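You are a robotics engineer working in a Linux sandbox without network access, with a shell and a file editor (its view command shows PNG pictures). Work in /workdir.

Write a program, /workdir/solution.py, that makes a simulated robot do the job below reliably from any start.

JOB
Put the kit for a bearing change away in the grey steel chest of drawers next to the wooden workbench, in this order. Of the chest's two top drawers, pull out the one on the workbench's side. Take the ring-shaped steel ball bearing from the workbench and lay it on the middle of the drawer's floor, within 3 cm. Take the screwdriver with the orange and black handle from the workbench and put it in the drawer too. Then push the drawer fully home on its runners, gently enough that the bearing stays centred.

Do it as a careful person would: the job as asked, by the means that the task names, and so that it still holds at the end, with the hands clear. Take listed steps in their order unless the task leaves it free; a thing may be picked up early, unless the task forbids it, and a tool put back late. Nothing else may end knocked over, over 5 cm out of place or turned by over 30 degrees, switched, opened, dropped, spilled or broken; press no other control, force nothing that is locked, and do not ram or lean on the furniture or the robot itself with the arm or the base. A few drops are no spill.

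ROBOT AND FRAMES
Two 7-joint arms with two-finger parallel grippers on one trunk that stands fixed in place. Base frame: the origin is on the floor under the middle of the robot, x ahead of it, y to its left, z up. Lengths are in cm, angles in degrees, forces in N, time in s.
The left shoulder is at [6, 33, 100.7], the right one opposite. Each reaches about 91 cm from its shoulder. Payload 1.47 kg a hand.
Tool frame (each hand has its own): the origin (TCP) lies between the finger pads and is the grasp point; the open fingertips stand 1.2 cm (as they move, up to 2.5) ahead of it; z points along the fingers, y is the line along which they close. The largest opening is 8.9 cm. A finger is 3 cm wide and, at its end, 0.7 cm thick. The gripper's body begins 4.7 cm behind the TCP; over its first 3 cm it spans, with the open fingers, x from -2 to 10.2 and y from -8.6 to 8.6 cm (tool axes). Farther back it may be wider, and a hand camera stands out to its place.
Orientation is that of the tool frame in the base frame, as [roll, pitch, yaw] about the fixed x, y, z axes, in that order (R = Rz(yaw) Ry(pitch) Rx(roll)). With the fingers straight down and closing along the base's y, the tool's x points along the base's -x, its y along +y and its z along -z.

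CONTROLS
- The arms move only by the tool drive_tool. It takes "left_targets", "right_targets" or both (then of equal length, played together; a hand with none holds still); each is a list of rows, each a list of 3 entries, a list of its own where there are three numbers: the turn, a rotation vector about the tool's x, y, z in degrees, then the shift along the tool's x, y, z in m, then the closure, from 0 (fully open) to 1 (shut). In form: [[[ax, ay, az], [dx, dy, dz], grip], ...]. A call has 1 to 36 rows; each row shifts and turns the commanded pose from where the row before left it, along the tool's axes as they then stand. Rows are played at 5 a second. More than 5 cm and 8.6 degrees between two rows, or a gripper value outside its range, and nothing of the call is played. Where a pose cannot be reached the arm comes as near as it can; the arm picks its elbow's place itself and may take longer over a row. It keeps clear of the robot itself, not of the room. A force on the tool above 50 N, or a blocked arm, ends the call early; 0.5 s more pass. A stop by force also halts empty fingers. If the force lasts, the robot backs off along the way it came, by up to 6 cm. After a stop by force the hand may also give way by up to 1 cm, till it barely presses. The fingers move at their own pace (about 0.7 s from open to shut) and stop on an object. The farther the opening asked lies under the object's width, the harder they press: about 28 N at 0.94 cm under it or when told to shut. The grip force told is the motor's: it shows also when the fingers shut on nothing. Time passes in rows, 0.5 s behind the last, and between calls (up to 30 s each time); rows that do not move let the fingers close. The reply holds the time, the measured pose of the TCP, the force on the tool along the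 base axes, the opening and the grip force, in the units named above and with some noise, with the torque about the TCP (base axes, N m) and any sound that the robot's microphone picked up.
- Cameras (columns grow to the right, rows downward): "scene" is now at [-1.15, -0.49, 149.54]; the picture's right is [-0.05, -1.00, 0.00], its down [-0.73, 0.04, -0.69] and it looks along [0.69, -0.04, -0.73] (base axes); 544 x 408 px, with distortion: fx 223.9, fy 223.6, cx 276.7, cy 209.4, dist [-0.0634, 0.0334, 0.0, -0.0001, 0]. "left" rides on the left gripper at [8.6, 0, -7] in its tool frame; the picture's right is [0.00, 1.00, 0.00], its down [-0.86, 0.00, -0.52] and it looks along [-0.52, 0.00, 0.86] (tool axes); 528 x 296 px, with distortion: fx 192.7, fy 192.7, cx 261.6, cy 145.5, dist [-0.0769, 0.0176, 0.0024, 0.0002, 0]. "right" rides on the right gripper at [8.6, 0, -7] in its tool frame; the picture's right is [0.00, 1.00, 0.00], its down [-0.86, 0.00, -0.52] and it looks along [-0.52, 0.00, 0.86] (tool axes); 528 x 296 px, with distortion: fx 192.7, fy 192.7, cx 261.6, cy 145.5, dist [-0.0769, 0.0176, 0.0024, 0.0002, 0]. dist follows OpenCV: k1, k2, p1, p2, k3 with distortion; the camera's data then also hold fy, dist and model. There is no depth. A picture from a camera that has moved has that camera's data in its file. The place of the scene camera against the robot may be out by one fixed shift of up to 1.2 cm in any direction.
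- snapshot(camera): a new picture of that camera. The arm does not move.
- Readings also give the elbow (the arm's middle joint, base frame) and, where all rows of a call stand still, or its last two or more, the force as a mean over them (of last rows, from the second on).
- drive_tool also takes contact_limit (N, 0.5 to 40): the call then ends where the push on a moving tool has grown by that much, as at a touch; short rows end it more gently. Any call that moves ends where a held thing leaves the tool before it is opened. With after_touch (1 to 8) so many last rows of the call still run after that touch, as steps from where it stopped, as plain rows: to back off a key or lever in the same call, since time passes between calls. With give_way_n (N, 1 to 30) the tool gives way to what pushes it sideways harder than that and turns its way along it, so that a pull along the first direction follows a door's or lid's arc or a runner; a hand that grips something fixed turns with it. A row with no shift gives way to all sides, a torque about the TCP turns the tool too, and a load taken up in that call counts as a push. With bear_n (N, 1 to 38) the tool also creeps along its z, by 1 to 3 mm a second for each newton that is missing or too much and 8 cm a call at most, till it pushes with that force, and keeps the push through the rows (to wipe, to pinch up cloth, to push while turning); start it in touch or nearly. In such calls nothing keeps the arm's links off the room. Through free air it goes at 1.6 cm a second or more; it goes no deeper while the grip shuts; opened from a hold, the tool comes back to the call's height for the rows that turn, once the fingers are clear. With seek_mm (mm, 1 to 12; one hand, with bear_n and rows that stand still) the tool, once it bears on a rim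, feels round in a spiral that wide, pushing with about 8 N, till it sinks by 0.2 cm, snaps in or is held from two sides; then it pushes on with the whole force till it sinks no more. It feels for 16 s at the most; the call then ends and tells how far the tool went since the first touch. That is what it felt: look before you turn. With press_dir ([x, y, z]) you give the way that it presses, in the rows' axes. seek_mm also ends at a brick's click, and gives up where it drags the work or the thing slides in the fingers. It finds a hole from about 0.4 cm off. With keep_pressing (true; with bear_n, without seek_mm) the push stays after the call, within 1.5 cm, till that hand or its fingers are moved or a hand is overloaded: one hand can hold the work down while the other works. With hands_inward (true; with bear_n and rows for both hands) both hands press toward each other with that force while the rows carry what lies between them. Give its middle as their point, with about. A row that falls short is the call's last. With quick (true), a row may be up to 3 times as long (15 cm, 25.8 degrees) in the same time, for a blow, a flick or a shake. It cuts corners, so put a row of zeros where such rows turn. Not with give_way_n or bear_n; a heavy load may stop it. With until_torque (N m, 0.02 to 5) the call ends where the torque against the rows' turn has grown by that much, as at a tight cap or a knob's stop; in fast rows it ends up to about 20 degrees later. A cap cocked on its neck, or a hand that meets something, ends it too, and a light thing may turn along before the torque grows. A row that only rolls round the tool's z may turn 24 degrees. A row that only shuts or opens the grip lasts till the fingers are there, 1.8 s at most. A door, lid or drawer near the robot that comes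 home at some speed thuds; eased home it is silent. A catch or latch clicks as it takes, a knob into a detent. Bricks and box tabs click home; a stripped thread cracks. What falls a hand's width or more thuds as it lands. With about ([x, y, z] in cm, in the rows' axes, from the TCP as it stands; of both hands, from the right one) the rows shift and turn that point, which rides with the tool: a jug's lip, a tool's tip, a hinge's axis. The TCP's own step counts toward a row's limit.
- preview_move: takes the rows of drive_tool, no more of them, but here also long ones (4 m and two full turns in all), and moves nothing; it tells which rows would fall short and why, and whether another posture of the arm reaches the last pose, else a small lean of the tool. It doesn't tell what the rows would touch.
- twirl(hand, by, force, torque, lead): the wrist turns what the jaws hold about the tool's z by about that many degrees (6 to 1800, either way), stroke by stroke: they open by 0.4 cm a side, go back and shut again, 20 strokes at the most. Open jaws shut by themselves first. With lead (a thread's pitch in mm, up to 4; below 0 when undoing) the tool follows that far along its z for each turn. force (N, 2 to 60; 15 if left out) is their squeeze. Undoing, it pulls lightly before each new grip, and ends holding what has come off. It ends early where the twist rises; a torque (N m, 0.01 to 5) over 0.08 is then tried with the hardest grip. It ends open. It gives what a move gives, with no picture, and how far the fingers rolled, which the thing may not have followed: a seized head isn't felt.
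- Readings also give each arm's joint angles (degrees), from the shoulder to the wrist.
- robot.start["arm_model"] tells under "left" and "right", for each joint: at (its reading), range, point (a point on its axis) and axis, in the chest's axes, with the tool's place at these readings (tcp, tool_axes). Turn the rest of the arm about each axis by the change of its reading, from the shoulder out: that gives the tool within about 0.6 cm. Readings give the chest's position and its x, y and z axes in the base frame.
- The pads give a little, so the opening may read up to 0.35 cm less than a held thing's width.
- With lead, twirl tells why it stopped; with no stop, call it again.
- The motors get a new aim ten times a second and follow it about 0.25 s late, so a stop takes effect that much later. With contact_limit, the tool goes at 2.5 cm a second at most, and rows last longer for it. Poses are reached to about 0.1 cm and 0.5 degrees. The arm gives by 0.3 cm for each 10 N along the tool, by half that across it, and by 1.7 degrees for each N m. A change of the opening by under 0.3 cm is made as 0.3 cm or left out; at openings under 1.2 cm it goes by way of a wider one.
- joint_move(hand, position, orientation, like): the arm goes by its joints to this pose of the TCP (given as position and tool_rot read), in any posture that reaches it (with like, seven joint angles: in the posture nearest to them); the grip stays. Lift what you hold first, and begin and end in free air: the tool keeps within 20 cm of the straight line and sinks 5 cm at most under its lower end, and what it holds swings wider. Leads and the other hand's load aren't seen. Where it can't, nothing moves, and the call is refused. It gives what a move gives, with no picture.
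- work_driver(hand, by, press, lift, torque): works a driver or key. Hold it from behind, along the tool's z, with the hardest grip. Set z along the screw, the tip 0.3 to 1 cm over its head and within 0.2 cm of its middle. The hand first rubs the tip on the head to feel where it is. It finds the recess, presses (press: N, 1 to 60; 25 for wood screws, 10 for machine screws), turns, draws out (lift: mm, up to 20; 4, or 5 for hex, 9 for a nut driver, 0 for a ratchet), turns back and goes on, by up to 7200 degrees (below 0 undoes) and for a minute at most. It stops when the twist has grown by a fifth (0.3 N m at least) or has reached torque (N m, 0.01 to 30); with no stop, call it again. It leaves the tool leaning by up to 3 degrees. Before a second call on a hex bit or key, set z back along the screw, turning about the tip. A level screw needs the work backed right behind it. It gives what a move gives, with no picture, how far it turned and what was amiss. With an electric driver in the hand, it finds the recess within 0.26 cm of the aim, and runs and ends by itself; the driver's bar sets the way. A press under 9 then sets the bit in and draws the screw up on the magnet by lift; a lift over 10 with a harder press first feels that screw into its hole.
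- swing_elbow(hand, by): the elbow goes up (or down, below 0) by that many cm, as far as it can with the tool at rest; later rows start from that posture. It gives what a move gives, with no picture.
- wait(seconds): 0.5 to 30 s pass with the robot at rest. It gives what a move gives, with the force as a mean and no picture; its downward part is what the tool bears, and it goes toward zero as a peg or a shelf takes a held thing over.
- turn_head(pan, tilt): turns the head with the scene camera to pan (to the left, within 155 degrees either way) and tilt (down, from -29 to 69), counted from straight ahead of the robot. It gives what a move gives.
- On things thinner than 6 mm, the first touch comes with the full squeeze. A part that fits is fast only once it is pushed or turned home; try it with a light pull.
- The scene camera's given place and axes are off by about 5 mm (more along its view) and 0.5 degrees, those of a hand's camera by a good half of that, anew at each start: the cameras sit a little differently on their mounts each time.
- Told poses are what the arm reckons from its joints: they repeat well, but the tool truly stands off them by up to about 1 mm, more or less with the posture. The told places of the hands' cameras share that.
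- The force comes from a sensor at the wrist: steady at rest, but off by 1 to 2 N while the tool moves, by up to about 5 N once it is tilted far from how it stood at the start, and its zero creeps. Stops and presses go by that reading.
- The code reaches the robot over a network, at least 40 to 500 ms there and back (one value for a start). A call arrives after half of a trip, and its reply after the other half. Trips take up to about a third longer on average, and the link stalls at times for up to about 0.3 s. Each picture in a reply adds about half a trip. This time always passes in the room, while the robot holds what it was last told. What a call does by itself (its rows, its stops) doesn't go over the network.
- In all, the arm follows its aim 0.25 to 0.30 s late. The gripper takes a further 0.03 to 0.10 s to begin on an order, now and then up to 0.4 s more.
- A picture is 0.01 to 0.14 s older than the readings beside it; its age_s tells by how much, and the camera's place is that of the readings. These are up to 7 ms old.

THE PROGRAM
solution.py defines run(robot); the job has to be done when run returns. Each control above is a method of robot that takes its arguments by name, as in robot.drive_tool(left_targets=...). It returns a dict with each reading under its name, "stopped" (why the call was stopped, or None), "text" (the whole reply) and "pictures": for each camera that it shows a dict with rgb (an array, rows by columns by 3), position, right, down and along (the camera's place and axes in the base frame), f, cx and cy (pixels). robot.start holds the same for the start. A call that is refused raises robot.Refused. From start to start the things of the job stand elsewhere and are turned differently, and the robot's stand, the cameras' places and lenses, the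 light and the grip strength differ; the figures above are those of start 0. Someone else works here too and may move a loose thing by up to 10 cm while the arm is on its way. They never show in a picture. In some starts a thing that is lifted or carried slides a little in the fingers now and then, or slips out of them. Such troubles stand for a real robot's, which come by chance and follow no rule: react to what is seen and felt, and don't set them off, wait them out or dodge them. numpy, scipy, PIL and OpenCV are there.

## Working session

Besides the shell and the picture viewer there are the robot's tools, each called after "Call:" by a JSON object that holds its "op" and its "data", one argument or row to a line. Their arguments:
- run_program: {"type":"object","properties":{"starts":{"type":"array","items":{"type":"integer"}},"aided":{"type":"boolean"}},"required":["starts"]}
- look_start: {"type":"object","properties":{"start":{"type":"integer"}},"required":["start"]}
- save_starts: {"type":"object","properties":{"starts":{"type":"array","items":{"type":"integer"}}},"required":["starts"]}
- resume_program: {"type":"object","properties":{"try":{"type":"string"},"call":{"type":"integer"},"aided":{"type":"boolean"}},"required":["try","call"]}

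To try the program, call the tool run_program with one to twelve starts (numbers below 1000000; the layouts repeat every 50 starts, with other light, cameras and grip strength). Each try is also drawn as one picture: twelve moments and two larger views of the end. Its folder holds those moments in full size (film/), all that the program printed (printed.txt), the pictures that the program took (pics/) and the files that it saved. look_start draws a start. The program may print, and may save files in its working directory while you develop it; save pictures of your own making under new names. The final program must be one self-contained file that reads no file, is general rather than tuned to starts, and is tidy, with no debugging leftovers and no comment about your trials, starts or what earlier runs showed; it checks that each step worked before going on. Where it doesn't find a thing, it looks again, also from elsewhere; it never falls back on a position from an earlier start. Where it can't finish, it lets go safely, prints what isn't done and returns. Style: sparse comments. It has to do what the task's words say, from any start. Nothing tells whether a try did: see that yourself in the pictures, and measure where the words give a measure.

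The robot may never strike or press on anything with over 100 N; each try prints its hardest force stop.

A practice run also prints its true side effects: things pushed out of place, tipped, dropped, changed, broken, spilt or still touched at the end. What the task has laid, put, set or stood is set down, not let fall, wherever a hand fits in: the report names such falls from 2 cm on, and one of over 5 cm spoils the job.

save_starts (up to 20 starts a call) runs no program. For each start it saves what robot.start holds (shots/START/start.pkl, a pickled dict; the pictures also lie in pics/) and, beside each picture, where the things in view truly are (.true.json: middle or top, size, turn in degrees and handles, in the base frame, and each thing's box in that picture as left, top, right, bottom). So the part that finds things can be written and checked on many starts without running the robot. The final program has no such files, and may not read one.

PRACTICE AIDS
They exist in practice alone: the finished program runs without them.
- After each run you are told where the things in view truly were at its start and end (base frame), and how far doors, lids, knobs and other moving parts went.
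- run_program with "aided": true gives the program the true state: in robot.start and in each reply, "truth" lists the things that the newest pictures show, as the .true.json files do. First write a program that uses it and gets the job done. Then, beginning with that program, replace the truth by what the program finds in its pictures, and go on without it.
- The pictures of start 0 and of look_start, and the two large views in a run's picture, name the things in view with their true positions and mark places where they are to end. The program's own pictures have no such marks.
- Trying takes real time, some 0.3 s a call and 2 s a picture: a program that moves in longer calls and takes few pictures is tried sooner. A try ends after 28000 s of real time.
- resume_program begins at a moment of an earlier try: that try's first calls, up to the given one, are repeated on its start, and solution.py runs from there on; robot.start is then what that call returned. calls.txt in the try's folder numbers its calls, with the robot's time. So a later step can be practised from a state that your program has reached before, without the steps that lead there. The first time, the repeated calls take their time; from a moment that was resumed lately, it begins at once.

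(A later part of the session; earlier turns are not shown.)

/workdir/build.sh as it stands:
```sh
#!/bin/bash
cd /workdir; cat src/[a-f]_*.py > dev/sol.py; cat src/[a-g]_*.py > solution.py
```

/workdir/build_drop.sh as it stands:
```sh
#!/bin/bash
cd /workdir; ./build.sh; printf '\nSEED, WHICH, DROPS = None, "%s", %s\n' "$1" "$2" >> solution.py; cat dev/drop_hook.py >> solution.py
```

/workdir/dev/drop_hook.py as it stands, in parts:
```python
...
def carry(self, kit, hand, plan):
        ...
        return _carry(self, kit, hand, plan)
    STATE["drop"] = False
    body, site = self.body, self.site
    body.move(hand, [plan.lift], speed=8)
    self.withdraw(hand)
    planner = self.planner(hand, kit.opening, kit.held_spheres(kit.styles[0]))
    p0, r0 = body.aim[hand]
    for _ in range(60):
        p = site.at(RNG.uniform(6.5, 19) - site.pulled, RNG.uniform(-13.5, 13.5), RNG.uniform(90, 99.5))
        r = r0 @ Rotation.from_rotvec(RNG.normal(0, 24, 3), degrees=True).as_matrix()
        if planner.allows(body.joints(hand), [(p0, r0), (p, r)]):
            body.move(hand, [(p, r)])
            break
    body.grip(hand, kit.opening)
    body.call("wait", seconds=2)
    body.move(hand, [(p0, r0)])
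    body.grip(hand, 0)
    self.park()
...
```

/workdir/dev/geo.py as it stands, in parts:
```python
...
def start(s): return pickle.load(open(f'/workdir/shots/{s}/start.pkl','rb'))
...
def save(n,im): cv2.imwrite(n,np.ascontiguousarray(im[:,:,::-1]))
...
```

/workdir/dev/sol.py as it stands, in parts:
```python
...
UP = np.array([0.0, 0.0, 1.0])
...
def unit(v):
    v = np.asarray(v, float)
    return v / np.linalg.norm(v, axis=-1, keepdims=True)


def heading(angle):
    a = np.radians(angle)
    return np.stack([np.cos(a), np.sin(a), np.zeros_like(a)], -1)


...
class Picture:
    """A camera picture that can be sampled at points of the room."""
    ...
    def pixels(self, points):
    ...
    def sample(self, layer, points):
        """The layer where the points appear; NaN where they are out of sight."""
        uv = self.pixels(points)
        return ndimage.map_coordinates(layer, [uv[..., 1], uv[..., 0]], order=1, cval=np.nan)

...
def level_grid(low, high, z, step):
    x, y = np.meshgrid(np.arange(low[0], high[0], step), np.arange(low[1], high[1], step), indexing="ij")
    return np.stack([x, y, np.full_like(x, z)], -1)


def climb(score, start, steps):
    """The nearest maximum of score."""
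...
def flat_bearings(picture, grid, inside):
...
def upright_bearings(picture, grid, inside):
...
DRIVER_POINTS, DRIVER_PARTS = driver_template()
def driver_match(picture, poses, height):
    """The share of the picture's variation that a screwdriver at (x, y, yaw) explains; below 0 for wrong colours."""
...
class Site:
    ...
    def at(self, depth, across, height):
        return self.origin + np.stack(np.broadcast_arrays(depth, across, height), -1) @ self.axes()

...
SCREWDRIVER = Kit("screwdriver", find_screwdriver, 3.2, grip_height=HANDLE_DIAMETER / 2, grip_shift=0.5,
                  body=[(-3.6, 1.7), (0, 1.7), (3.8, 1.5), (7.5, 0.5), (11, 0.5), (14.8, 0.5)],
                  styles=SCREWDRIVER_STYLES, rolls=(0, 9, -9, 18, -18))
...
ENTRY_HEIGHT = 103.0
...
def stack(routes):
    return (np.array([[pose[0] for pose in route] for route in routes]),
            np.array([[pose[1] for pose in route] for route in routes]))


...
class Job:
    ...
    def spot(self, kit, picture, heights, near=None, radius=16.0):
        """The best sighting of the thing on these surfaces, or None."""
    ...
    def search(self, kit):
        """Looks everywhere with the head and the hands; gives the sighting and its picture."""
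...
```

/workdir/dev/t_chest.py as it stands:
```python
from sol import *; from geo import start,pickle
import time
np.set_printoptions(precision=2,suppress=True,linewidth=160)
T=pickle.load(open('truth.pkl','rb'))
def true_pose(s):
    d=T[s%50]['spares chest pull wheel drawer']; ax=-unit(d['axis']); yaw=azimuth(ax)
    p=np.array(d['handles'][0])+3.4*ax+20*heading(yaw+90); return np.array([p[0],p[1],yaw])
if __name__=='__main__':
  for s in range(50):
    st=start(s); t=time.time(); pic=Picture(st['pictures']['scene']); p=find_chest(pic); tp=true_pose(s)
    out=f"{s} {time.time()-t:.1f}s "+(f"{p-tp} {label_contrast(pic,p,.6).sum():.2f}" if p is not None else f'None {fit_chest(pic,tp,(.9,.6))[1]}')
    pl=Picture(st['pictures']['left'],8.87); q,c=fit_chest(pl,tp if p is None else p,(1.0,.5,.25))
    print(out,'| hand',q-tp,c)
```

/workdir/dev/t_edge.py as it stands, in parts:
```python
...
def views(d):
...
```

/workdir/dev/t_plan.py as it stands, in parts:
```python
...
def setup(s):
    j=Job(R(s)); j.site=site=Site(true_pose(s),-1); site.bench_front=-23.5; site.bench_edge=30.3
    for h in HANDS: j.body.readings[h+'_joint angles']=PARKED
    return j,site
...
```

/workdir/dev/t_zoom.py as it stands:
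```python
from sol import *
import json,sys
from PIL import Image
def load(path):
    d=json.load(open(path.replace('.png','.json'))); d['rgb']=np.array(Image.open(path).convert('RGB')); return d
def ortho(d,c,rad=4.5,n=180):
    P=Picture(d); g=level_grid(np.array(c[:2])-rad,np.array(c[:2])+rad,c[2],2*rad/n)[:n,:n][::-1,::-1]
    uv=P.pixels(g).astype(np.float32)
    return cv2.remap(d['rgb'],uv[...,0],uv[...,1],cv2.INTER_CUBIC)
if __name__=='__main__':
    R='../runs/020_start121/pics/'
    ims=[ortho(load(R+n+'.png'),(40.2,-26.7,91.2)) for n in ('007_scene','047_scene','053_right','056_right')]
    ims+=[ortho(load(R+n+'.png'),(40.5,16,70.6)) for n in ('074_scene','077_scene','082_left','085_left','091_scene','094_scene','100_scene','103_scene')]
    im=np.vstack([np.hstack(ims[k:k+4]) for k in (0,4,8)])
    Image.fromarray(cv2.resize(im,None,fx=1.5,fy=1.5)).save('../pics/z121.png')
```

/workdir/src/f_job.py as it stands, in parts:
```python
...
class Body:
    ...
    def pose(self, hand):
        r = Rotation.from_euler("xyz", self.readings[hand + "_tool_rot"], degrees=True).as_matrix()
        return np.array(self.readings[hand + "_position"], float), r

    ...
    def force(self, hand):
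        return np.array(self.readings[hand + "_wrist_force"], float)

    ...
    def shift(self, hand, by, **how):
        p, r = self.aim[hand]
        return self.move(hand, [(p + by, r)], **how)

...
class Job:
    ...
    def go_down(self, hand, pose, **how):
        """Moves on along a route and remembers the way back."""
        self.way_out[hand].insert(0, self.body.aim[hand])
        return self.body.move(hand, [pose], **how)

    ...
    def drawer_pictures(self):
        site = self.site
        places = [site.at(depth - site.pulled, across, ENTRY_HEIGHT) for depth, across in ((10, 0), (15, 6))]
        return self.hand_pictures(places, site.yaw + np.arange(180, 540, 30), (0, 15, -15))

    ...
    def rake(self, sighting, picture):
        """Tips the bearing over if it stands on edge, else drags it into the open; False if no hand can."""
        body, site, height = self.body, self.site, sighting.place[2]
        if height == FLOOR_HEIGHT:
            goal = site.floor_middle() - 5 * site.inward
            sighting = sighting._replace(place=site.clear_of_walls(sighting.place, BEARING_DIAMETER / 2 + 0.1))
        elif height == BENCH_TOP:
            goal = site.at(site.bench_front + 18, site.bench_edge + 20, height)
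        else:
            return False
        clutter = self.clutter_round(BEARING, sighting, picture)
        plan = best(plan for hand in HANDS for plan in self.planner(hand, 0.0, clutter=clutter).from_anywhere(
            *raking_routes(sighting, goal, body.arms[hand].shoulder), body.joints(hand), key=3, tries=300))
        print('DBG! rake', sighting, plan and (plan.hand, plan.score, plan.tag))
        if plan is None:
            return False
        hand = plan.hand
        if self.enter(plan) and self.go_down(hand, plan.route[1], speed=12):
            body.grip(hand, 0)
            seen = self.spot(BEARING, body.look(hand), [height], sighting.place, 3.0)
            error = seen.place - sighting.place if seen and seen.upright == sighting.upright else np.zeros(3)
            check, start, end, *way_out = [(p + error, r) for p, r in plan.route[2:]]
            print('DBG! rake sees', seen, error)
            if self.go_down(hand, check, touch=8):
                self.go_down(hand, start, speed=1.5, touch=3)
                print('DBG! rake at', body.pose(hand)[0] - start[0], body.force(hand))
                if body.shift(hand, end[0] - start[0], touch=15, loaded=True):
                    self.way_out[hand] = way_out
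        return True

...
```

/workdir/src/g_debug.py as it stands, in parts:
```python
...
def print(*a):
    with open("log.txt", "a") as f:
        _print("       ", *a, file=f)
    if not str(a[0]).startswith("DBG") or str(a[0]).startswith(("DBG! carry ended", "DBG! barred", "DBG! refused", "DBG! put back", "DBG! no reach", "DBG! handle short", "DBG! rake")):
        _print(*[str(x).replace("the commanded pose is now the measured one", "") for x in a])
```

Call:
{"op": "run_program", "data": {
  "starts": [21,4,16],
  "aided": true
}}

```text
start 21: the program ran to its end; ended at 1076 s after 609 calls; force stops 0; side effects: none; picture: runs/022_start21/film.png
truly, at the start (base frame, cm): spares chest pull wheel drawer middle [69.9, 25.0, 75.2], slid to 0.0 (shut 0.0, open 33.7); ball bearing middle [40.2, -26.7, 90.6], turned -30.0 degrees; cross screwdriver middle [56.1, -19.7, 91.5], turned 52.0 degrees
truly, at the end (base frame, cm): spares chest pull wheel drawer middle [69.9, 25.0, 75.2], slid to 0.0 (shut 0.0, open 33.7); ball bearing middle [78.1, 25.1, 70.0], turned -57.0 degrees; cross screwdriver middle [73.6, 17.5, 70.9], turned 0.0 degrees
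truly, parts that move: spares chest pull wheel drawer slides from 0 (shut) to 337 (open) mm: 0 at the start, 0 to 316.2 on the way, 0 at the end; spares chest relay drawer slides from 0 (shut) to 337 (open) mm: 0 at the start, 0 to 0 on the way, 0 at the end; spares chest coding foil reel drawer slides from 0 (shut) to 337 (open) mm: 0 at the start, 0 to 0 on the way, 0 at the end; spares chest seal jaw drawer slides from 0 (shut) to 337 (open) mm: 0 at the start, 0 to 0 on the way, 0 at the end; spares chest cartridge heater drawer slides from 0 (shut) to 337 (open) mm: 0 at the start, 0 to 0 on the way, 0 at the end
DBG! carry ended stopped in row 14 (right hand): the held thing left the tool;  [46.63 25.03 76.01] 0.0
DBG! carry ended stopped in row 1 (left hand): the held thing left the tool;  [46.32 25.38 75.25] 0.0
DROP from [ 8.  7. 96.] to [16.8  7.1 70. ] {'yaw': -43.0, 'tilt': 0}
DROP from [ 18. -10.  99.] to [ 23.9 -15.2  70. ] {'yaw': 20.0, 'tilt': 180}
DBG! rake Sighting(place=array([47.85, 40.25, 69.4 ]), yaw=0.0, score=0.36055487394332886, upright=False) ('left', -4.310383074712709, 73)
DBG! rake sees Sighting(place=array([46.97, 40.  , 69.4 ]), yaw=0.0, score=0.471863716840744, upright=False) [-0.87 -0.25  0.  ]
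DBG! rake at [-0.05 -0.24  0.42] [ 0.1 -0.3  1.4]
DBG! rake Sighting(place=array([47.88, 40.25, 69.4 ]), yaw=0.0, score=0.3675689101219177, upright=False) ('left', -4.300817635069967, 73)
DBG! rake sees Sighting(place=array([46.98, 39.99, 69.4 ]), yaw=0.0, score=0.4484438896179199, upright=False) [-0.9  -0.25  0.  ]
DBG! rake at [-0.04 -0.17  0.44] [ 0.1  0.2 -0.1]
DROP from [14.  9. 98.] to [15.8  5.2 71.5] {'yaw': -34.0, 'tilt': 90}
DBG! rake Sighting(place=array([39.7 , 20.75, 69.4 ]), yaw=-121.8610368391588, score=0.24789227545261383, upright=True) ('left', -0.3845630027669785, 10)
DBG! rake sees Sighting(place=array([38.81, 19.92, 69.4 ]), yaw=-123.9629811292735, score=0.4984166622161865, upright=True) [-0.9  -0.83  0.  ]
DBG! rake at [0.01 0.02 0.01] [0.5 0.4 0. ]
DROP from [ 7.  8. 99.] to [22.2 -1.3 70. ] {'yaw': 46.0, 'tilt': 0}
DROP from [12.  1. 94.] to [ 9.7  1.6 70. ] {'yaw': 117.0, 'tilt': 180}
DROP from [ 18. -10.  91.] to [ 26.8 -12.6  70. ] {'yaw': -125.0, 'tilt': 180}
DROP from [17. -0. 91.] to [ 4.6 -1.9 70. ] {'yaw': -155.0, 'tilt': 180}
DROP from [ 18. -12.  92.] to [16.6  4.2 70. ] {'yaw': -58.0, 'tilt': 180}
Done: the bearing and the screwdriver are in the drawer, and it is shut.

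start 4: the program ran to its end; ended at 554 s after 329 calls; force stops 0; side effects: ball bearing was dropped, not set down; picture: runs/022_start4/film.png
truly, at the start (base frame, cm): spares chest pull wheel drawer middle [64.9, 25.0, 75.2], slid to 0.0 (shut 0.0, open 33.7); ball bearing middle [36.8, -12.2, 90.6], turned -33.0 degrees; cross screwdriver middle [70.6, -26.5, 91.5], turned 9.0 degrees
truly, at the end (base frame, cm): spares chest pull wheel drawer middle [38.6, 25.0, 75.2], slid to 26.3 (shut 0.0, open 33.7); ball bearing middle [51.6, 40.5, 71.5], turned -126.0 degrees; spares chest pull wheel drawer tray top [46.7, 25.0, 69.4], turned -90.0 degrees; cross screwdriver middle [70.6, -26.5, 91.5], turned 9.0 degrees; adjustable spanner middle [55.8, -50.0, 90.8], turned -5.0 degrees; hex key middle [50.0, -65.0, 90.2], turned -70.0 degrees; spanner middle [87.8, -40.0, 90.4], turned -90.0 degrees; seal jaw middle [70.0, -77.0, 92.0], turned -96.0 degrees; rubber mallet middle [50.0, -80.0, 92.9], turned 0.0 degrees; cartridge heater middle [77.9, -77.6, 90.6], turned -96.0 degrees
truly, parts that move: spares chest pull wheel drawer slides from 0 (shut) to 337 (open) mm: 0 at the start, 0 to 265.6 on the way, 263 at the end; spares chest relay drawer slides from 0 (shut) to 337 (open) mm: 0 at the start, 0 to 0 on the way, 0 at the end; spares chest coding foil reel drawer slides from 0 (shut) to 337 (open) mm: 0 at the start, 0 to 0 on the way, 0 at the end; spares chest seal jaw drawer slides from 0 (shut) to 337 (open) mm: 0 at the start, 0 to 0 on the way, 0 at the end; spares chest cartridge heater drawer slides from 0 (shut) to 337 (open) mm: 0 at the start, 0 to 0 on the way, 0 at the end
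DROP from [18. -5. 94.] to [ 14.9 -10.3  70. ] {'yaw': 90.0, 'tilt': 180}
DROP from [ 9. -2. 95.] to [  7.  -13.3  70. ] {'yaw': 1.0, 'tilt': 180}
DROP from [ 19. -13.  91.] to [ 15.9 -13.4  70. ] {'yaw': -60.0, 'tilt': 180}
DROP from [17. 11. 96.] to [12.6 14.3 70. ] {'yaw': 31.0, 'tilt': 0}
DROP from [19.  6. 97.] to [ 27.8 -16.1  71.5] {'yaw': -126.0, 'tilt': 90}
Stopped: the ball bearing was not found. Not done: lay the bearing on the middle of its floor; put the screwdriver in; see that both lie in place; push the drawer home.

start 16: the program ran to its end; ended at 205 s after 123 calls; force stops 0; side effects: ball bearing was dropped, not set down; ball bearing was let fall 24 cm into its place; picture: runs/022_start16/film.png
truly, at the start (base frame, cm): spares chest pull wheel drawer middle [64.9, 25.0, 75.2], slid to 0.0 (shut 0.0, open 33.7); ball bearing middle [45.1, -15.3, 90.6], turned -110.0 degrees; cross screwdriver middle [60.9, -31.8, 91.5], turned 59.0 degrees
truly, at the end (base frame, cm): spares chest pull wheel drawer middle [38.8, 25.0, 75.2], slid to 26.15 (shut 0.0, open 33.7); ball bearing middle [59.5, 30.8, 70.0], turned -143.0 degrees; spares chest pull wheel drawer tray top [46.9, 25.0, 69.4], turned -90.0 degrees; cross screwdriver middle [60.9, -31.8, 91.5], turned 59.0 degrees
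truly, parts that move: spares chest pull wheel drawer slides from 0 (shut) to 337 (open) mm: 0 at the start, 0 to 262.4 on the way, 261.5 at the end; spares chest relay drawer slides from 0 (shut) to 337 (open) mm: 0 at the start, 0 to 0 on the way, 0 at the end; spares chest coding foil reel drawer slides from 0 (shut) to 337 (open) mm: 0 at the start, 0 to 0 on the way, 0 at the end; spares chest seal jaw drawer slides from 0 (shut) to 337 (open) mm: 0 at the start, 0 to 0 on the way, 0 at the end
DROP from [16. -5. 97.] to [16.4 -1.9 70. ] {'yaw': -88.0, 'tilt': 0}
DROP from [18.  6. 97.] to [35.9 -5.9 70. ] {'yaw': -143.0, 'tilt': 0}
DBG! rake Sighting(place=array([58.39, 31.75, 69.4 ]), yaw=-153.7615789621708, score=0.202081561088562, upright=True) None
Stopped: the ball bearing lies out of reach. Not done: lay the bearing on the middle of its floor; put the screwdriver in; see that both lie in place; push the drawer home.
```

```bash
cd /workdir/dev && export OMP_NUM_THREADS=1 OPENBLAS_NUM_THREADS=1; cat > t_edge2.py <<'E'
from t_edge import *
from t_plan import setup
np.set_printoptions(precision=1,suppress=True)
ims=[]
for o in views(sys.argv[1])[int(sys.argv[2]):]:
    if not o['b']: continue
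    D=load(o['path']); P=Picture(D,o['w']); c=np.array(o['b'][1]); uv=P.pixels(c)
    s=int(7*D['f']/np.linalg.norm(c-D['position']))+2
    M=np.array([[90/s,0,90-90/s*uv[0]],[0,90/s,90-90/s*uv[1]]])
    ims.append(cv2.warpAffine(D['rgb'],M,(180,180),flags=cv2.INTER_CUBIC))
    c[2]=69.4; grid=level_grid(c[:2]-8,c[:2]+8,69.4,0.3); ins=np.linalg.norm(grid-c,axis=-1)<4
    print(o['path'][-14:],[(s.place[:2],round(s.yaw),round(s.score,2)) for s in upright_bearings(P,grid,ins)][:1],[round(s.score,2) for s in flat_bearings(P,grid,ins)][:1])
ims=ims[:12]; ims+=[0*ims[0]]*(-len(ims)%6)
Image.fromarray(np.vstack([np.hstack(ims[k:k+6]) for k in range(0,len(ims),6)])).save('../pics/zedge.png')
E
python3 t_edge2.py ../runs/022_start4 -13
```

```text
/328_scene.png [(array([51.3, 44.3]), -95, np.float64(0.05))] [-0.03]
/331_scene.png [(array([51.7, 44.4]), -84, np.float64(0.05))] [-0.02]
s/334_left.png [(array([53.7, 39.2]), -222, np.float64(0.03))] [0.03]
s/337_left.png [(array([52.9, 38.3]), -63, np.float64(0.01))] [-0.02]
/342_scene.png [(array([51.4, 44.3]), -94, np.float64(0.04))] [-0.0]
/345_scene.png [(array([51.5, 44.3]), -105, np.float64(0.04))] []
/348_scene.png [(array([51.9, 44.1]), -79, np.float64(0.07))] []
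/351_scene.png [(array([51.5, 41.7]), -214, np.float64(0.08))] [0.02]
/354_scene.png [(array([51.3, 44.4]), -100, np.float64(0.04))] [0.0]
/357_right.png [(array([52.9, 39.7]), -68, np.float64(0.08))] [0.01]
/362_right.png [(array([50.6, 39. ]), -88, np.float64(0.03))] [0.03]
/367_right.png [] [0.03]
/370_right.png [] [0.03]
```

View /workdir/pics/zedge.png

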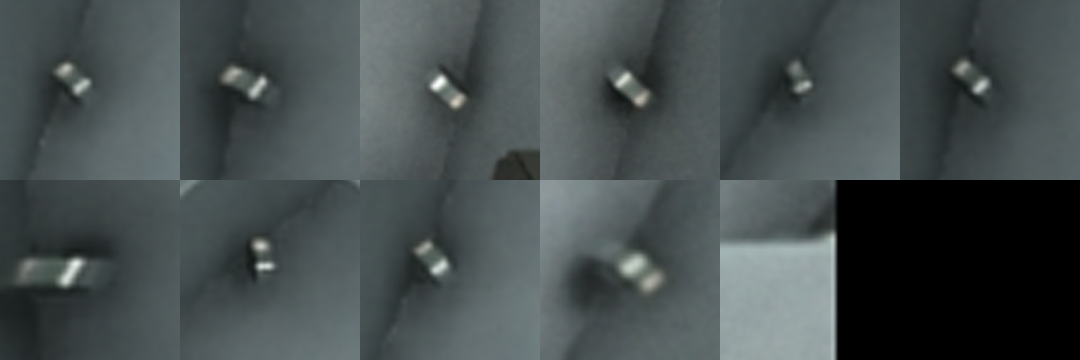

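```bash
cd /workdir && python3 - <<'E'
p='src/f_job.py'; s=open(p).read()
s=s.replace('''        places = [site.at(depth - site.pulled, across, ENTRY_HEIGHT) for depth, across in ((10, 0), (15, 6))]''',
'''        places = [site.at(depth - site.pulled, across, ENTRY_HEIGHT)
                  for depth, across in ((10, 0), (15, 6), (11, -13), (25, 13), (11, 13), (25, -13))]''')
s=s.replace('''                self.go_down(hand, start, speed=1.5, touch=3)
                print('DBG! rake at', body.pose(hand)[0] - start[0], body.force(hand))
                if body.shift(hand, end[0] - start[0], touch=15, loaded=True):
''','''                self.go_down(hand, start, speed=1.5, touch=3)
                body.shift(hand, -0.2 * UP, loaded=True)
                print('DBG! rake at', body.pose(hand)[0] - start[0], body.force(hand))
                if body.shift(hand, end[0] - start[0], touch=15, loaded=True):
''')
open(p,'w').write(s)
E
sed -i 's/RNG.uniform(6.5, 19) - site.pulled, RNG.uniform(-13.5, 13.5)/RNG.uniform(8, 20) - site.pulled, RNG.uniform(-8, 13)/; s/RNG.normal(0, 24, 3)/RNG.normal(0, 1, 3) * [12, 20, 40]/' dev/drop_hook.py; ./build_drop.sh "screwdriver" 7
```

```text
(no output)
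```

Call:
{"op": "run_program", "data": {
  "starts": [25,28,29],
  "aided": true
}}

```text
start 25: the program ran to its end; ended at 593 s after 310 calls; force stops 0; side effects: none; picture: runs/023_start25/film.png
truly, at the start (base frame, cm): spares chest pull wheel drawer middle [69.9, 20.0, 75.2], slid to 0.0 (shut 0.0, open 33.7); ball bearing middle [58.7, -27.3, 90.6], turned 139.0 degrees; cross screwdriver middle [72.3, -33.8, 91.5], turned 145.0 degrees
truly, at the end (base frame, cm): spares chest pull wheel drawer middle [69.9, 20.0, 75.2], slid to -0.0 (shut 0.0, open 33.7); ball bearing middle [78.5, 19.7, 70.0], turned 140.0 degrees; cross screwdriver middle [73.8, 34.5, 70.7], turned 19.0 degrees
truly, parts that move: spares chest pull wheel drawer slides from 0 (shut) to 337 (open) mm: 0 at the start, 0 to 310.8 on the way, -0 at the end; spares chest relay drawer slides from 0 (shut) to 337 (open) mm: 0 at the start, 0 to 0 on the way, 0 at the end; spares chest coding foil reel drawer slides from 0 (shut) to 337 (open) mm: 0 at the start, 0 to 0 on the way, 0 at the end; spares chest seal jaw drawer slides from 0 (shut) to 337 (open) mm: 0 at the start, 0 to 0 on the way, 0 at the end
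DROP from [19.  1. 95.] to [22.  -2.7 70.2] {'yaw': 8.0, 'tilt': 157}
DROP from [18. -4. 97.] to [14.4  6.5 70.9] {'yaw': -12.0, 'tilt': 22}
DROP from [14. -2. 94.] to [12.9 -0.8 70.9] {'yaw': 13.0, 'tilt': 22}
DROP from [12. -7. 92.] to [ 18.9 -14.6  70.7] {'yaw': 19.0, 'tilt': 79}
The screwdriver slipped into the drawer and cannot be taken up again.
The screwdriver slipped into the drawer and cannot be taken up again.
The screwdriver slipped into the drawer and cannot be taken up again.
The screwdriver slipped into the drawer and cannot be taken up again.
DBG! barred right (33, 10, 1) -2.3835464620942117
Done: the bearing and the screwdriver are in the drawer, and it is shut.

start 28: the program ran to its end; ended at 1030 s after 498 calls; force stops 0; side effects: fitter screwdriver was dropped, not set down; cross screwdriver was let fall 18 cm into its place; picture: runs/023_start28/film.png
truly, at the start (base frame, cm): spares chest pull wheel drawer middle [64.9, 25.0, 75.2], slid to 0.0 (shut 0.0, open 33.7); ball bearing middle [30.4, -12.5, 90.6], turned 96.0 degrees; cross screwdriver middle [63.3, -43.0, 91.5], turned 51.0 degrees; pull wheel middle [69.0, 36.0, 91.4], turned -90.0 degrees
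truly, at the end (base frame, cm): spares chest pull wheel drawer middle [38.9, 25.0, 75.2], slid to 26.02 (shut 0.0, open 33.7); ball bearing middle [47.5, 24.8, 70.0], turned 98.0 degrees; spares chest pull wheel drawer tray top [47.0, 25.0, 69.4], turned -90.0 degrees; cross screwdriver middle [41.8, 33.0, 70.6], turned 105.0 degrees; pull wheel middle [69.0, 36.0, 91.4], turned -90.0 degrees; pull wheel middle [69.0, 45.0, 91.4], turned -90.0 degrees; sample tote middle [73.0, 45.0, 92.0], turned -90.0 degrees; pull wheel middle [77.0, 40.0, 91.4], turned -90.0 degrees
truly, parts that move: spares chest pull wheel drawer slides from 0 (shut) to 337 (open) mm: 0 at the start, 0 to 260.6 on the way, 260.2 at the end; spares chest relay drawer slides from 0 (shut) to 337 (open) mm: 0 at the start, 0 to 0 on the way, 0 at the end; spares chest coding foil reel drawer slides from 0 (shut) to 337 (open) mm: 0 at the start, 0 to 0 on the way, 0 at the end; spares chest seal jaw drawer slides from 0 (shut) to 337 (open) mm: 0 at the start, 0 to 0 on the way, 0 at the end
DROP from [ 9. -0. 97.] to [11.7 -1.4 70.7] {'yaw': -49.0, 'tilt': 79}
DBG! barred
DROP from [16. -4. 92.] to [18.1 -8.4 70.6] {'yaw': 105.0, 'tilt': 101}
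Stopped: the screwdriver could not be put in its place. Not done: put the screwdriver in; see that both lie in place; push the drawer home.

start 29: the program ran to its end; ended at 922 s after 495 calls; force stops 0; side effects: fitter screwdriver was dropped, not set down; picture: runs/023_start29/film.png
truly, at the start (base frame, cm): spares chest pull wheel drawer middle [69.9, 25.0, 75.2], slid to 0.0 (shut 0.0, open 33.7); ball bearing middle [61.7, -12.0, 90.6], turned 25.0 degrees; cross screwdriver middle [55.2, -29.1, 91.5], turned 68.0 degrees
truly, at the end (base frame, cm): spares chest pull wheel drawer middle [69.9, 25.0, 75.2], slid to -0.0 (shut 0.0, open 33.7); ball bearing middle [77.5, 24.1, 70.0], turned 24.0 degrees; cross screwdriver middle [73.4, 32.9, 70.9], turned 0.0 degrees; adjustable spanner middle [46.3, -50.0, 90.8], turned -5.0 degrees
truly, parts that move: spares chest pull wheel drawer slides from 0 (shut) to 337 (open) mm: 0 at the start, 0 to 312.8 on the way, -0 at the end; spares chest relay drawer slides from 0 (shut) to 337 (open) mm: 0 at the start, 0 to 0 on the way, 0 at the end; spares chest coding foil reel drawer slides from 0 (shut) to 337 (open) mm: 0 at the start, 0 to 0 on the way, 0 at the end; spares chest seal jaw drawer slides from 0 (shut) to 337 (open) mm: 0 at the start, 0 to 0 on the way, 0 at the end; spares chest cartridge heater drawer slides from 0 (shut) to 337 (open) mm: 0 at the start, 0 to 0 on the way, 0 at the end
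DROP from [15.  1. 90.] to [25.2 -7.6 70.2] {'yaw': -55.0, 'tilt': 173}
DBG! barred
DBG! barred
DROP from [14. 10. 97.] to [26.6  7.4 70.2] {'yaw': -31.0, 'tilt': 157}
DROP from [12.  7. 92.] to [17.9  7.  70.2] {'yaw': -11.0, 'tilt': 173}
DROP from [10.  9. 98.] to [15.8  5.8 70.9] {'yaw': -34.0, 'tilt': 0}
DBG! barred
DROP from [12.  6. 94.] to [18.1  8.1 71.3] {'yaw': 50.0, 'tilt': 3}
DROP from [13. -8. 96.] to [28.6 -9.4 70.6] {'yaw': 39.0, 'tilt': 101}
DBG! barred
DBG! barred
DROP from [18. -6. 93.] to [ 25.1 -10.1  70.9] {'yaw': 32.0, 'tilt': 65}
Done: the bearing and the screwdriver are in the drawer, and it is shut.
```

```bash
cd /workdir; ./build.sh; grep -nE "DBG! (look|search|plan|carry|grip|set|placed|no reach|barred|put back|check)|Stopped" runs/023_start28/log.txt | sed 's/Sighting(place=array//; s/, upright=False)//; s/Style//' | sed -E 's/([0-9]\.[0-9]{2})[0-9]+/\1/g' | cut -c1-140 | sed -n '14,70p'
```

```text
115:        DBG! plan screwdriver right (lean=13, flip=0, shift=0.0, cost=0.0) -8.1 -10.0
123:        DBG! look screwdriver 1 ([ 59.61, -47.11,  90.  ]), yaw=50.06, score=0.72
126:        DBG! look screwdriver 2 ([ 59.63, -46.95,  90.  ]), yaw=50.35, score=0.68
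129:        DBG! carry -1.9 [ 9.67  4.39 72.13]
131:        DBG! grip 3.4 [-0.4  0.1  0. ]
137:        DBG! set [0.06 0.1  0.03] 3.4 [ 0.1 -0.3 -0.4]
141:        DBG! placed ([32.75, 21.01, 69.4 ]), yaw=-33.35, score=0.71 [46.93 24.62 69.4 ]
142:        DBG! plan screwdriver right (lean=13, flip=0, shift=0.0, cost=0.0) -0.3 -1.1
150:        DBG! look screwdriver 1 ([32.74, 20.95, 69.4 ]), yaw=-33.11, score=0.73
153:        DBG! look screwdriver 2 ([32.89, 20.83, 69.4 ]), yaw=-32.77, score=0.72
156:        DBG! carry -0.8 [ 9.67  4.39 72.13]
158:        DBG! grip 3.35 [ 0.4  0.1 -0.4]
178:        DBG! search screwdriver None
182:        DBG! search screwdriver None
187:        DBG! search screwdriver ([31.37, 30.24, 69.4 ]), yaw=-53.75, score=0.72
188:        DBG! plan screwdriver left (lean=13, flip=0, shift=0.0, cost=0.0) -2.0 -3.4
193:        DBG! barred
194:        DBG! plan screwdriver left (lean=13, flip=0, shift=0.0, cost=0.0) -1.9 -3.4
200:        DBG! look screwdriver 1 ([31.99, 30.29, 69.4 ]), yaw=-51.97, score=0.84
203:        DBG! look screwdriver 2 ([31.93, 30.34, 69.4 ]), yaw=-51.63, score=0.80
206:        DBG! carry -1.1 [ 9.67 -4.39 72.13]
208:        DBG! grip 3.0 [ 0.  -0.1 -0.6]
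214:        DBG! set [-0.01  0.01  0.45] 3.0 [-0.5 -0.4 -0.5]
218:        DBG! placed ([32.57, 28.97, 69.4 ]), yaw=28.74, score=0.81 [46.93 24.62 69.4 ]
219:        DBG! plan screwdriver left (lean=13, flip=0, shift=0.0, cost=0.0) -0.4 -1.2
227:        DBG! look screwdriver 1 ([32.59, 29.  , 69.4 ]), yaw=28.60, score=0.83
230:        DBG! look screwdriver 2 ([32.43, 28.88, 69.4 ]), yaw=28.60, score=0.77
233:        DBG! carry -0.9 [ 9.67 -4.39 72.13]
235:        DBG! grip 3.0 [-0.3 -0.9 -0.3]
254:        DBG! search screwdriver ([43.62, 26.03, 69.4 ]), yaw=109.84, score=0.77
255:        DBG! plan screwdriver right (lean=0, flip=0, shift=0.0, cost=0.0) -1.4 -4.0
263:        DBG! look screwdriver 1 None
272:        DBG! search screwdriver ([43.62, 26.03, 69.4 ]), yaw=109.87, score=0.77
273:        DBG! plan screwdriver right (lean=0, flip=0, shift=0.0, cost=0.0) -1.4 -4.0
281:        DBG! look screwdriver 1 None
290:        DBG! search screwdriver ([43.62, 26.02, 69.4 ]), yaw=109.86, score=0.77
291:        DBG! plan screwdriver left (lean=0, flip=180, shift=0.0, cost=0.0) -1.2 -4.2
300:        DBG! look screwdriver 1 None
310:        DBG! search screwdriver ([43.63, 26.03, 69.4 ]), yaw=109.92, score=0.77
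311:        DBG! plan screwdriver left (lean=0, flip=180, shift=0.0, cost=0.0) -1.2 -4.2
320:        DBG! look screwdriver 1 None
330:        DBG! search screwdriver ([43.62, 26.03, 69.4 ]), yaw=109.85, score=0.77
331:        DBG! plan screwdriver left (lean=0, flip=0, shift=0.0, cost=0.0) -1.9 -4.4
344:        DBG! look screwdriver 1 ([43.1 , 27.56, 69.4 ]), yaw=109.05, score=0.71
347:        DBG! look screwdriver 2 ([43.14, 27.44, 69.4 ]), yaw=109.03, score=0.75
350:        DBG! carry None None
363:        DBG! search screwdriver ([43.61, 26.03, 69.4 ]), yaw=110.03, score=0.78
364:        DBG! plan screwdriver left (lean=0, flip=0, shift=0.0, cost=0.0) -1.8 -4.3
377:        DBG! look screwdriver 1 ([43.11, 27.55, 69.4 ]), yaw=109.05, score=0.71
380:        DBG! look screwdriver 2 ([43.12, 27.45, 69.4 ]), yaw=108.84, score=0.76
383:        DBG! carry None None
396:        DBG! search screwdriver ([43.62, 26.04, 69.4 ]), yaw=110.07, score=0.78
397:        DBG! plan screwdriver right (lean=0, flip=180, shift=0.0, cost=0.0) -2.0 -5.0
409:        DBG! look screwdriver 1 None
422:        DBG! search screwdriver ([43.61, 26.03, 69.4 ]), yaw=110.04, score=0.78
423:        DBG! plan screwdriver right (lean=0, flip=180, shift=0.0, cost=0.0) -2.0 -5.0
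435:        DBG! look screwdriver 1 None
```

```bash
cd /workdir && grep -nE "DBG! (look|search|plan|carry|grip|set|placed|no reach|barred|put back|check)|Stopped" runs/023_start29/log.txt | sed 's/Sighting(place=array//g; s/, upright=False)//g; s/Style//' | sed -E 's/([0-9]\.[0-9]{2})[0-9]+/\1/g' | cut -c1-150 | tail -n 26
```

```text
526:        DBG! grip 3.0 [ 0.2 -1.   2.6]
532:        DBG! set [ 0.02 -0.    0.05] 3.0 [ 0.1 -0.2 -0.6]
536:        DBG! placed ([36.48, 29.19, 69.4 ]), yaw=27.86, score=0.65 [46.84 25.   69.4 ]
537:        DBG! plan screwdriver left (lean=0, flip=0, shift=0.0, cost=0.0) -0.5 -1.4
545:        DBG! barred
546:        DBG! plan screwdriver left (lean=0, flip=0, shift=0.0, cost=0.0) -0.3 -1.2
549:        DBG! barred
550:        DBG! plan screwdriver left (lean=13, flip=0, shift=0.0, cost=0.0) -0.5 -1.3
556:        DBG! look screwdriver 1 ([36.7 , 28.51, 69.4 ]), yaw=28.42, score=0.75
559:        DBG! look screwdriver 2 ([36.42, 30.83, 69.4 ]), yaw=-3.80, score=0.62
560:        DBG! plan screwdriver left (lean=13, flip=0, shift=0.0, cost=0.0) -0.3 -1.1
567:        DBG! look screwdriver 1 ([36.5 , 28.57, 69.4 ]), yaw=26.55, score=0.70
568:        DBG! plan screwdriver right (lean=0, flip=0, shift=0.0, cost=0.0) -0.9 -1.8
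584:        DBG! look screwdriver 1 ([35.99, 28.98, 69.4 ]), yaw=27.09, score=0.75
587:        DBG! look screwdriver 2 ([36.  , 28.97, 69.4 ]), yaw=27.24, score=0.76
590:        DBG! carry -0.8 [ 9.5  -7.8  71.85]
592:        DBG! grip 3.05 [0.3 0.6 2.2]
611:        DBG! search screwdriver ([43.45, 30.99, 69.4 ]), yaw=35.01, score=0.71
612:        DBG! plan screwdriver left (lean=0, flip=0, shift=0.0, cost=0.0) -0.6 -1.5
622:        DBG! look screwdriver 1 ([43.91, 31.79, 69.4 ]), yaw=33.69, score=0.71
625:        DBG! look screwdriver 2 ([43.95, 31.67, 69.4 ]), yaw=34.11, score=0.68
628:        DBG! carry -1.6 [13.5  -7.8  71.85]
630:        DBG! grip 3.41 [-0.4 -0.1  2.7]
636:        DBG! set [0.01 0.1  0.03] 3.41 [ 0.1 -0.3  0.5]
640:        DBG! placed ([36.64, 32.58, 69.4 ]), yaw=2.53, score=0.78 [46.84 25.   69.4 ]
649:        DBG! check [([46.64, 24.22, 69.4 ]), yaw=0.0, score=0.64, ([36.59, 33.22, 69.4 ]), yaw=2.49, score=0.75] [46.84 25.   69.4 ]
```

```bash
cd /workdir/dev && export OMP_NUM_THREADS=1 OPENBLAS_NUM_THREADS=1; cat > t_miss.py <<'E'
from t_edge import *
from t_plan import setup
np.set_printoptions(precision=2,suppress=True)
d=sys.argv[1]; V=views(d); L=open(d+'/log.txt').read().split('\n'); k=-1; ims=[]
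for i,l in enumerate(L):
    if re.match(r'\s*\d+ t.* snapshot',l):
        k+=1
        if re.search(r'look screwdriver \d None',L[i+1]) or (len(sys.argv)>2 and sys.argv[2] in L[i+1]):
            o=V[k]; D=load(o['path']); P=Picture(D,o['w']); T=eval(l.split('TRUTH ')[1]); t=next(t for t in T if 'screw' in t[0])
            pose=np.array([*(np.array(t[1])-5.3*heading(t[2]))[:2],t[2]])
            fit=climb(lambda v:driver_match(P,v,69.4),pose,[.4,.4,3])
            print(o['path'][-14:],t[1:],fit); ims.append(D['rgb'])
ims=ims[::2][:4]; ims+=[0*ims[0]]*(-len(ims)%2)
Image.fromarray(np.vstack([np.hstack(ims[k:k+2]) for k in range(0,len(ims),2)])).save('../pics/zmiss.png')
E
python3 t_miss.py ../runs/023_start28
```

```text
/079_right.png ([63.3, -43.0, 91.5], 51.0, 0) (array([ 63.09, -48.3 ,  78.74]), np.float64(-1.2819635779562344))
/093_right.png ([63.3, -43.0, 91.5], 51.0, 0) (array([ 61.04, -51.6 ,  90.06]), np.float64(-0.5065436734583887))
/222_right.png ([41.8, 33.0, 70.6], 105.0, 101) (array([ 42.92,  27.43, 109.2 ]), np.float64(0.14641281715972632))
/236_right.png ([41.8, 33.0, 70.6], 105.0, 101) (array([ 42.9 ,  27.36, 109.02]), np.float64(0.5717700240105154))
s/251_left.png ([41.8, 33.0, 70.6], 105.0, 101) (array([ 43.7 ,  27.33, 109.32]), np.float64(0.6640360957473888))
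s/266_left.png ([41.8, 33.0, 70.6], 105.0, 101) (array([ 43.72,  27.27, 109.23]), np.float64(0.6627309113647849))
/338_right.png ([41.8, 33.0, 70.6], 105.0, 101) (array([ 43.4 ,  27.35, 109.22]), np.float64(0.5244387246733994))
/360_right.png ([41.8, 33.0, 70.6], 105.0, 101) (array([ 43.38,  27.36, 109.09]), np.float64(0.539116671558213))
/396_right.png ([41.8, 33.0, 70.6], 105.0, 101) (array([ 42.86,  27.42, 109.13]), np.float64(0.28411016576113257))
/410_right.png ([41.8, 33.0, 70.6], 105.0, 101) (array([ 42.89,  27.44, 108.92]), np.float64(0.32435286881818093))
/423_right.png ([41.8, 33.0, 70.6], 105.0, 101) (array([ 42.89,  27.35, 108.92]), np.float64(0.5644747420724309))
s/437_left.png ([41.8, 33.0, 70.6], 105.0, 101) (array([ 43.71,  27.3 , 109.26]), np.float64(0.6670757964098506))
s/451_left.png ([41.8, 33.0, 70.6], 105.0, 101) (array([ 43.7 ,  27.3 , 109.06]), np.float64(0.6680178268423167))
/522_right.png ([41.8, 33.0, 70.6], 105.0, 101) (array([ 43.36,  27.33, 108.65]), np.float64(0.501383148780978))
/543_right.png ([41.8, 33.0, 70.6], 105.0, 101) (array([ 43.39,  27.34, 109.23]), np.float64(0.5568810643720188))
```

View /workdir/pics/zmiss.png

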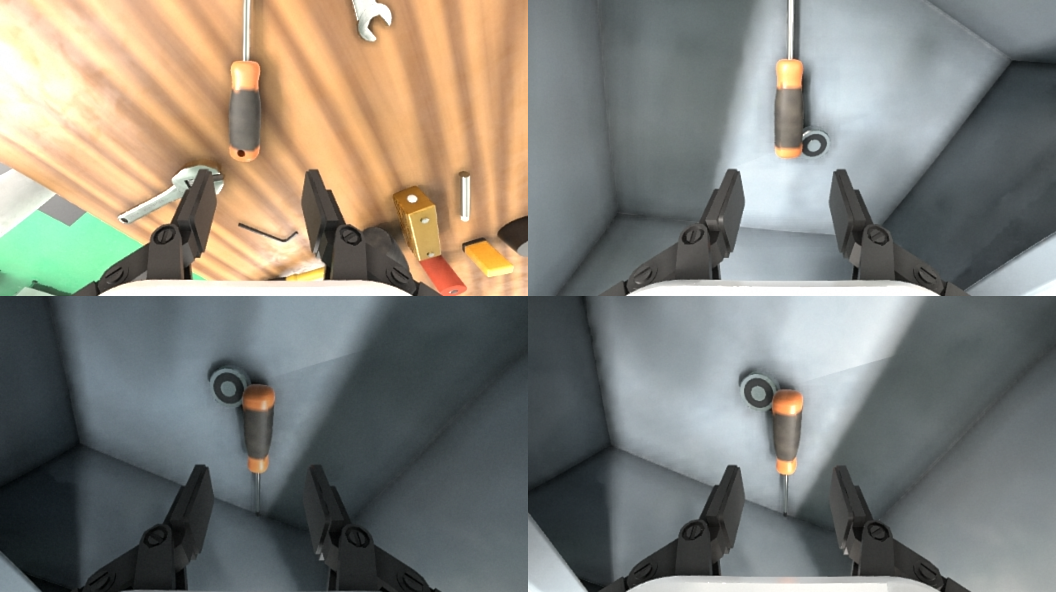

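```bash
cd /workdir/dev && export OMP_NUM_THREADS=1 OPENBLAS_NUM_THREADS=1; cat > t_miss2.py <<'E'
from t_edge import *
from t_plan import setup
np.set_printoptions(precision=2,suppress=True)
def parts(P,pose,h):
    along=heading(pose[2]); m=np.array([*pose[:2],h+1.55]); ac=unit(np.cross(along,P.eye-m))
    pts=m+DRIVER_POINTS@np.stack([along,ac,np.cross(ac,along)]); out=[]
    for layer in (P.redness,P.light,P.warmth):
        v=P.sample(layer,pts); out.append([(np.nanmean(v[DRIVER_PARTS[:,k]>0]),np.nanstd(v[DRIVER_PARTS[:,k]>0])) for k in range(4)])
    return np.array(out)
R='../runs/023_start28/pics/'
j,site=setup(28); site.pulled=26
for n,pose,h in (('079_right',(59.6,-47.1,50.3),90),('093_right',(59.6,-47.1,50.3),90),('222_right',(42.9,27.4,109),69.4),('236_right',(42.9,27.4,109),69.4),('251_left',(43.7,27.3,109),69.4),('338_right',(43.4,27.35,109),69.4)):
    P=Picture(load(R+n+'.png'),5.8); fit=climb(lambda v:driver_match(P,v,h),pose,[.2,.2,1]); x=parts(P,fit[0],h)
    print(n,fit,'\n   red',x[0,:,0],x[0,:,1],'light',x[1,:,0],x[1,:,1],'warm',x[2,:,0],'\n   ',j.spot(SCREWDRIVER,P,[h],np.array([*pose[:2],h])))
E
python3 t_miss2.py; grep -c "look screwdriver . None" ../runs/0*/log.txt | grep -v ":0"; grep -c "look ball bearing . None" ../runs/0*/log.txt | grep -v ":0"; grep -h "DBG! look screwdriver" ../runs/01[6-9]*/log.txt ../runs/020*/log.txt | grep -o "score=0\.[0-9][0-9]" | sort | uniq -c | tr '\n' ' '
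```

```text
079_right (array([ 59.82, -47.4 ,  50.35]), np.float64(0.2793177263811121)) 
   red [0.23 0.27 0.08 0.15] [0.05 0.13 0.07 0.1 ] light [5.01 5.15 4.8  5.28] [0.18 0.29 0.19 0.19] warm [0.52 0.61 0.19 0.34] 
    None
093_right (array([ 59.67, -47.29,  51.24]), np.float64(0.3242998501457256)) 
   red [0.25 0.27 0.07 0.01] [0.02 0.13 0.06 0.01] light [4.97 5.19 4.79 5.52] [0.18 0.26 0.16 0.04] warm [0.55 0.63 0.17 0.05] 
    None
222_right (array([ 42.92,  27.42, 109.2 ]), np.float64(0.14640771466915664)) 
   red [-0.05  0.16  0.05 -0.  ] [0.02 0.12 0.04 0.  ] light [5.12 5.27 4.82 5.51] [0.34 0.23 0.23 0.04] warm [-0.07  0.47  0.13  0.01] 
    None
236_right (array([ 42.89,  27.36, 109.  ]), np.float64(0.5717658043095415)) 
   red [-0.05  0.21  0.05 -0.  ] [0.02 0.12 0.05 0.  ] light [5.02 5.24 4.75 5.47] [0.36 0.2  0.2  0.07] warm [-0.07  0.52  0.13  0.02] 
    None
251_left (array([ 43.7 ,  27.33, 109.32]), np.float64(0.6640369329981662)) 
   red [-0.09  0.26  0.01 -0.1 ] [0.02 0.15 0.08 0.01] light [4.67 4.84 4.44 4.49] [0.28 0.27 0.21 0.15] warm [-0.14  0.53  0.07 -0.12] 
    Sighting(place=array([43.7 , 27.33, 69.4 ]), yaw=np.float64(109.31213204574294), score=np.float64(0.6640368705630412), upright=False)
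338_right (array([ 43.42,  27.28, 109.17]), np.float64(0.5241786634273271)) 
   red [-0.05  0.22  0.07 -0.05] [0.01 0.15 0.08 0.01] light [5.05 5.15 4.82 4.85] [0.28 0.25 0.24 0.17] warm [-0.07  0.5   0.16 -0.05] 
    None
../runs/017_start10/log.txt:1
../runs/020_start115/log.txt:1
../runs/020_start119/log.txt:3
../runs/023_start28/log.txt:15
../runs/013_start22/log.txt:1
../runs/018_start33/log.txt:1
../runs/021_start9/log.txt:6
../runs/022_start21/log.txt:1
      1 score=0.65       3 score=0.66       6 score=0.68       3 score=0.69       2 score=0.70       5 score=0.71       6 score=0.72       7 score=0.73       4 score=0.74      13 score=0.75       7 score=0.76       3 score=0.77       4 score=0.78       6 score=0.80       3 score=0.81       2 score=0.82       4 score=0.83       2 score=0.84       4 score=0.85       3 score=0.86       1 score=0.87       1 score=0.88 
```

```bash
cd /workdir/dev && export OMP_NUM_THREADS=1 OPENBLAS_NUM_THREADS=1; cat > t_dset.py <<'E'
from t_edge import *
import pickle
np.set_printoptions(precision=2,suppress=True)
S=[]
for d in sorted(glob.glob('../runs/01[6-9]_*')+glob.glob('../runs/02*')):
    V=views(d); L=open(d+'/log.txt').read().split('\n'); k=-1; items=[]
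    for i,l in enumerate(L):
        if re.match(r'\s*\d+ t.* snapshot',l):
            k+=1; n=L[i+1]
            m=re.search(r'Sighting\(place=array\(\[([^\]]*)\]\), yaw=(-?\d+\.\d\d+)',n) if re.search('look screwdriver|placed|search screwdriver|survey|check',n) else None
            if m: items.append(dict(V[k],place=np.array(eval(m[1])),yaw=float(m[2]),kind=n.split()[1]))
            elif re.search(r'look screwdriver \d None',n): items.append(dict(V[k],place=None,kind='miss'))
    for i,o in enumerate(items):
        if o['kind']=='miss':
            ref=next((x for x in items[i:] if x['kind'] in('look','search')),None) or [x for x in items[:i] if x['kind'] in('look','search')][-1]
            o['place'],o['yaw']=ref['place'],ref['yaw']
    S+=[o for o in items if not (o['kind']=='search' and o['yaw']==0)]
pickle.dump(S,open('dset.pkl','wb')); print(len(S))
ims=[]
for o in [o for o in S if o['kind']=='miss' and 'start28' not in o['path']]+[o for o in S if o['kind']=='miss' and 'start28' in o['path']][:3]:
    print(o['path'][8:],o['place'],o['yaw']); ims.append(cv2.resize(load(o['path'])['rgb'],None,fx=.7,fy=.7))
ims+=[0*ims[0]]*(-len(ims)%3)
Image.fromarray(np.vstack([np.hstack(ims[k:k+3]) for k in range(0,len(ims),3)])).save('../pics/zmiss.png')
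E
python3 t_dset.py
```

```text
356
017_start10/pics/082_right.png [ 66.97 -22.04  90.  ] 38.02589004158739
020_start115/pics/092_right.png [ 73.57 -21.4   90.  ] 172.59140477566314
020_start119/pics/081_right.png [ 46.95 -29.84  90.  ] 114.14160299649302
020_start119/pics/094_right.png [ 46.94 -29.84  90.  ] 114.09978217332275
020_start119/pics/107_right.png [ 46.95 -29.82  90.  ] 114.20779097854216
023_start28/pics/079_right.png [ 60.04 -49.35  90.  ] 53.67365343120085
023_start28/pics/093_right.png [ 60.08 -49.38  90.  ] 54.04673073638753
023_start28/pics/222_right.png [43.62 26.03 69.4 ] 109.87072873737554
```

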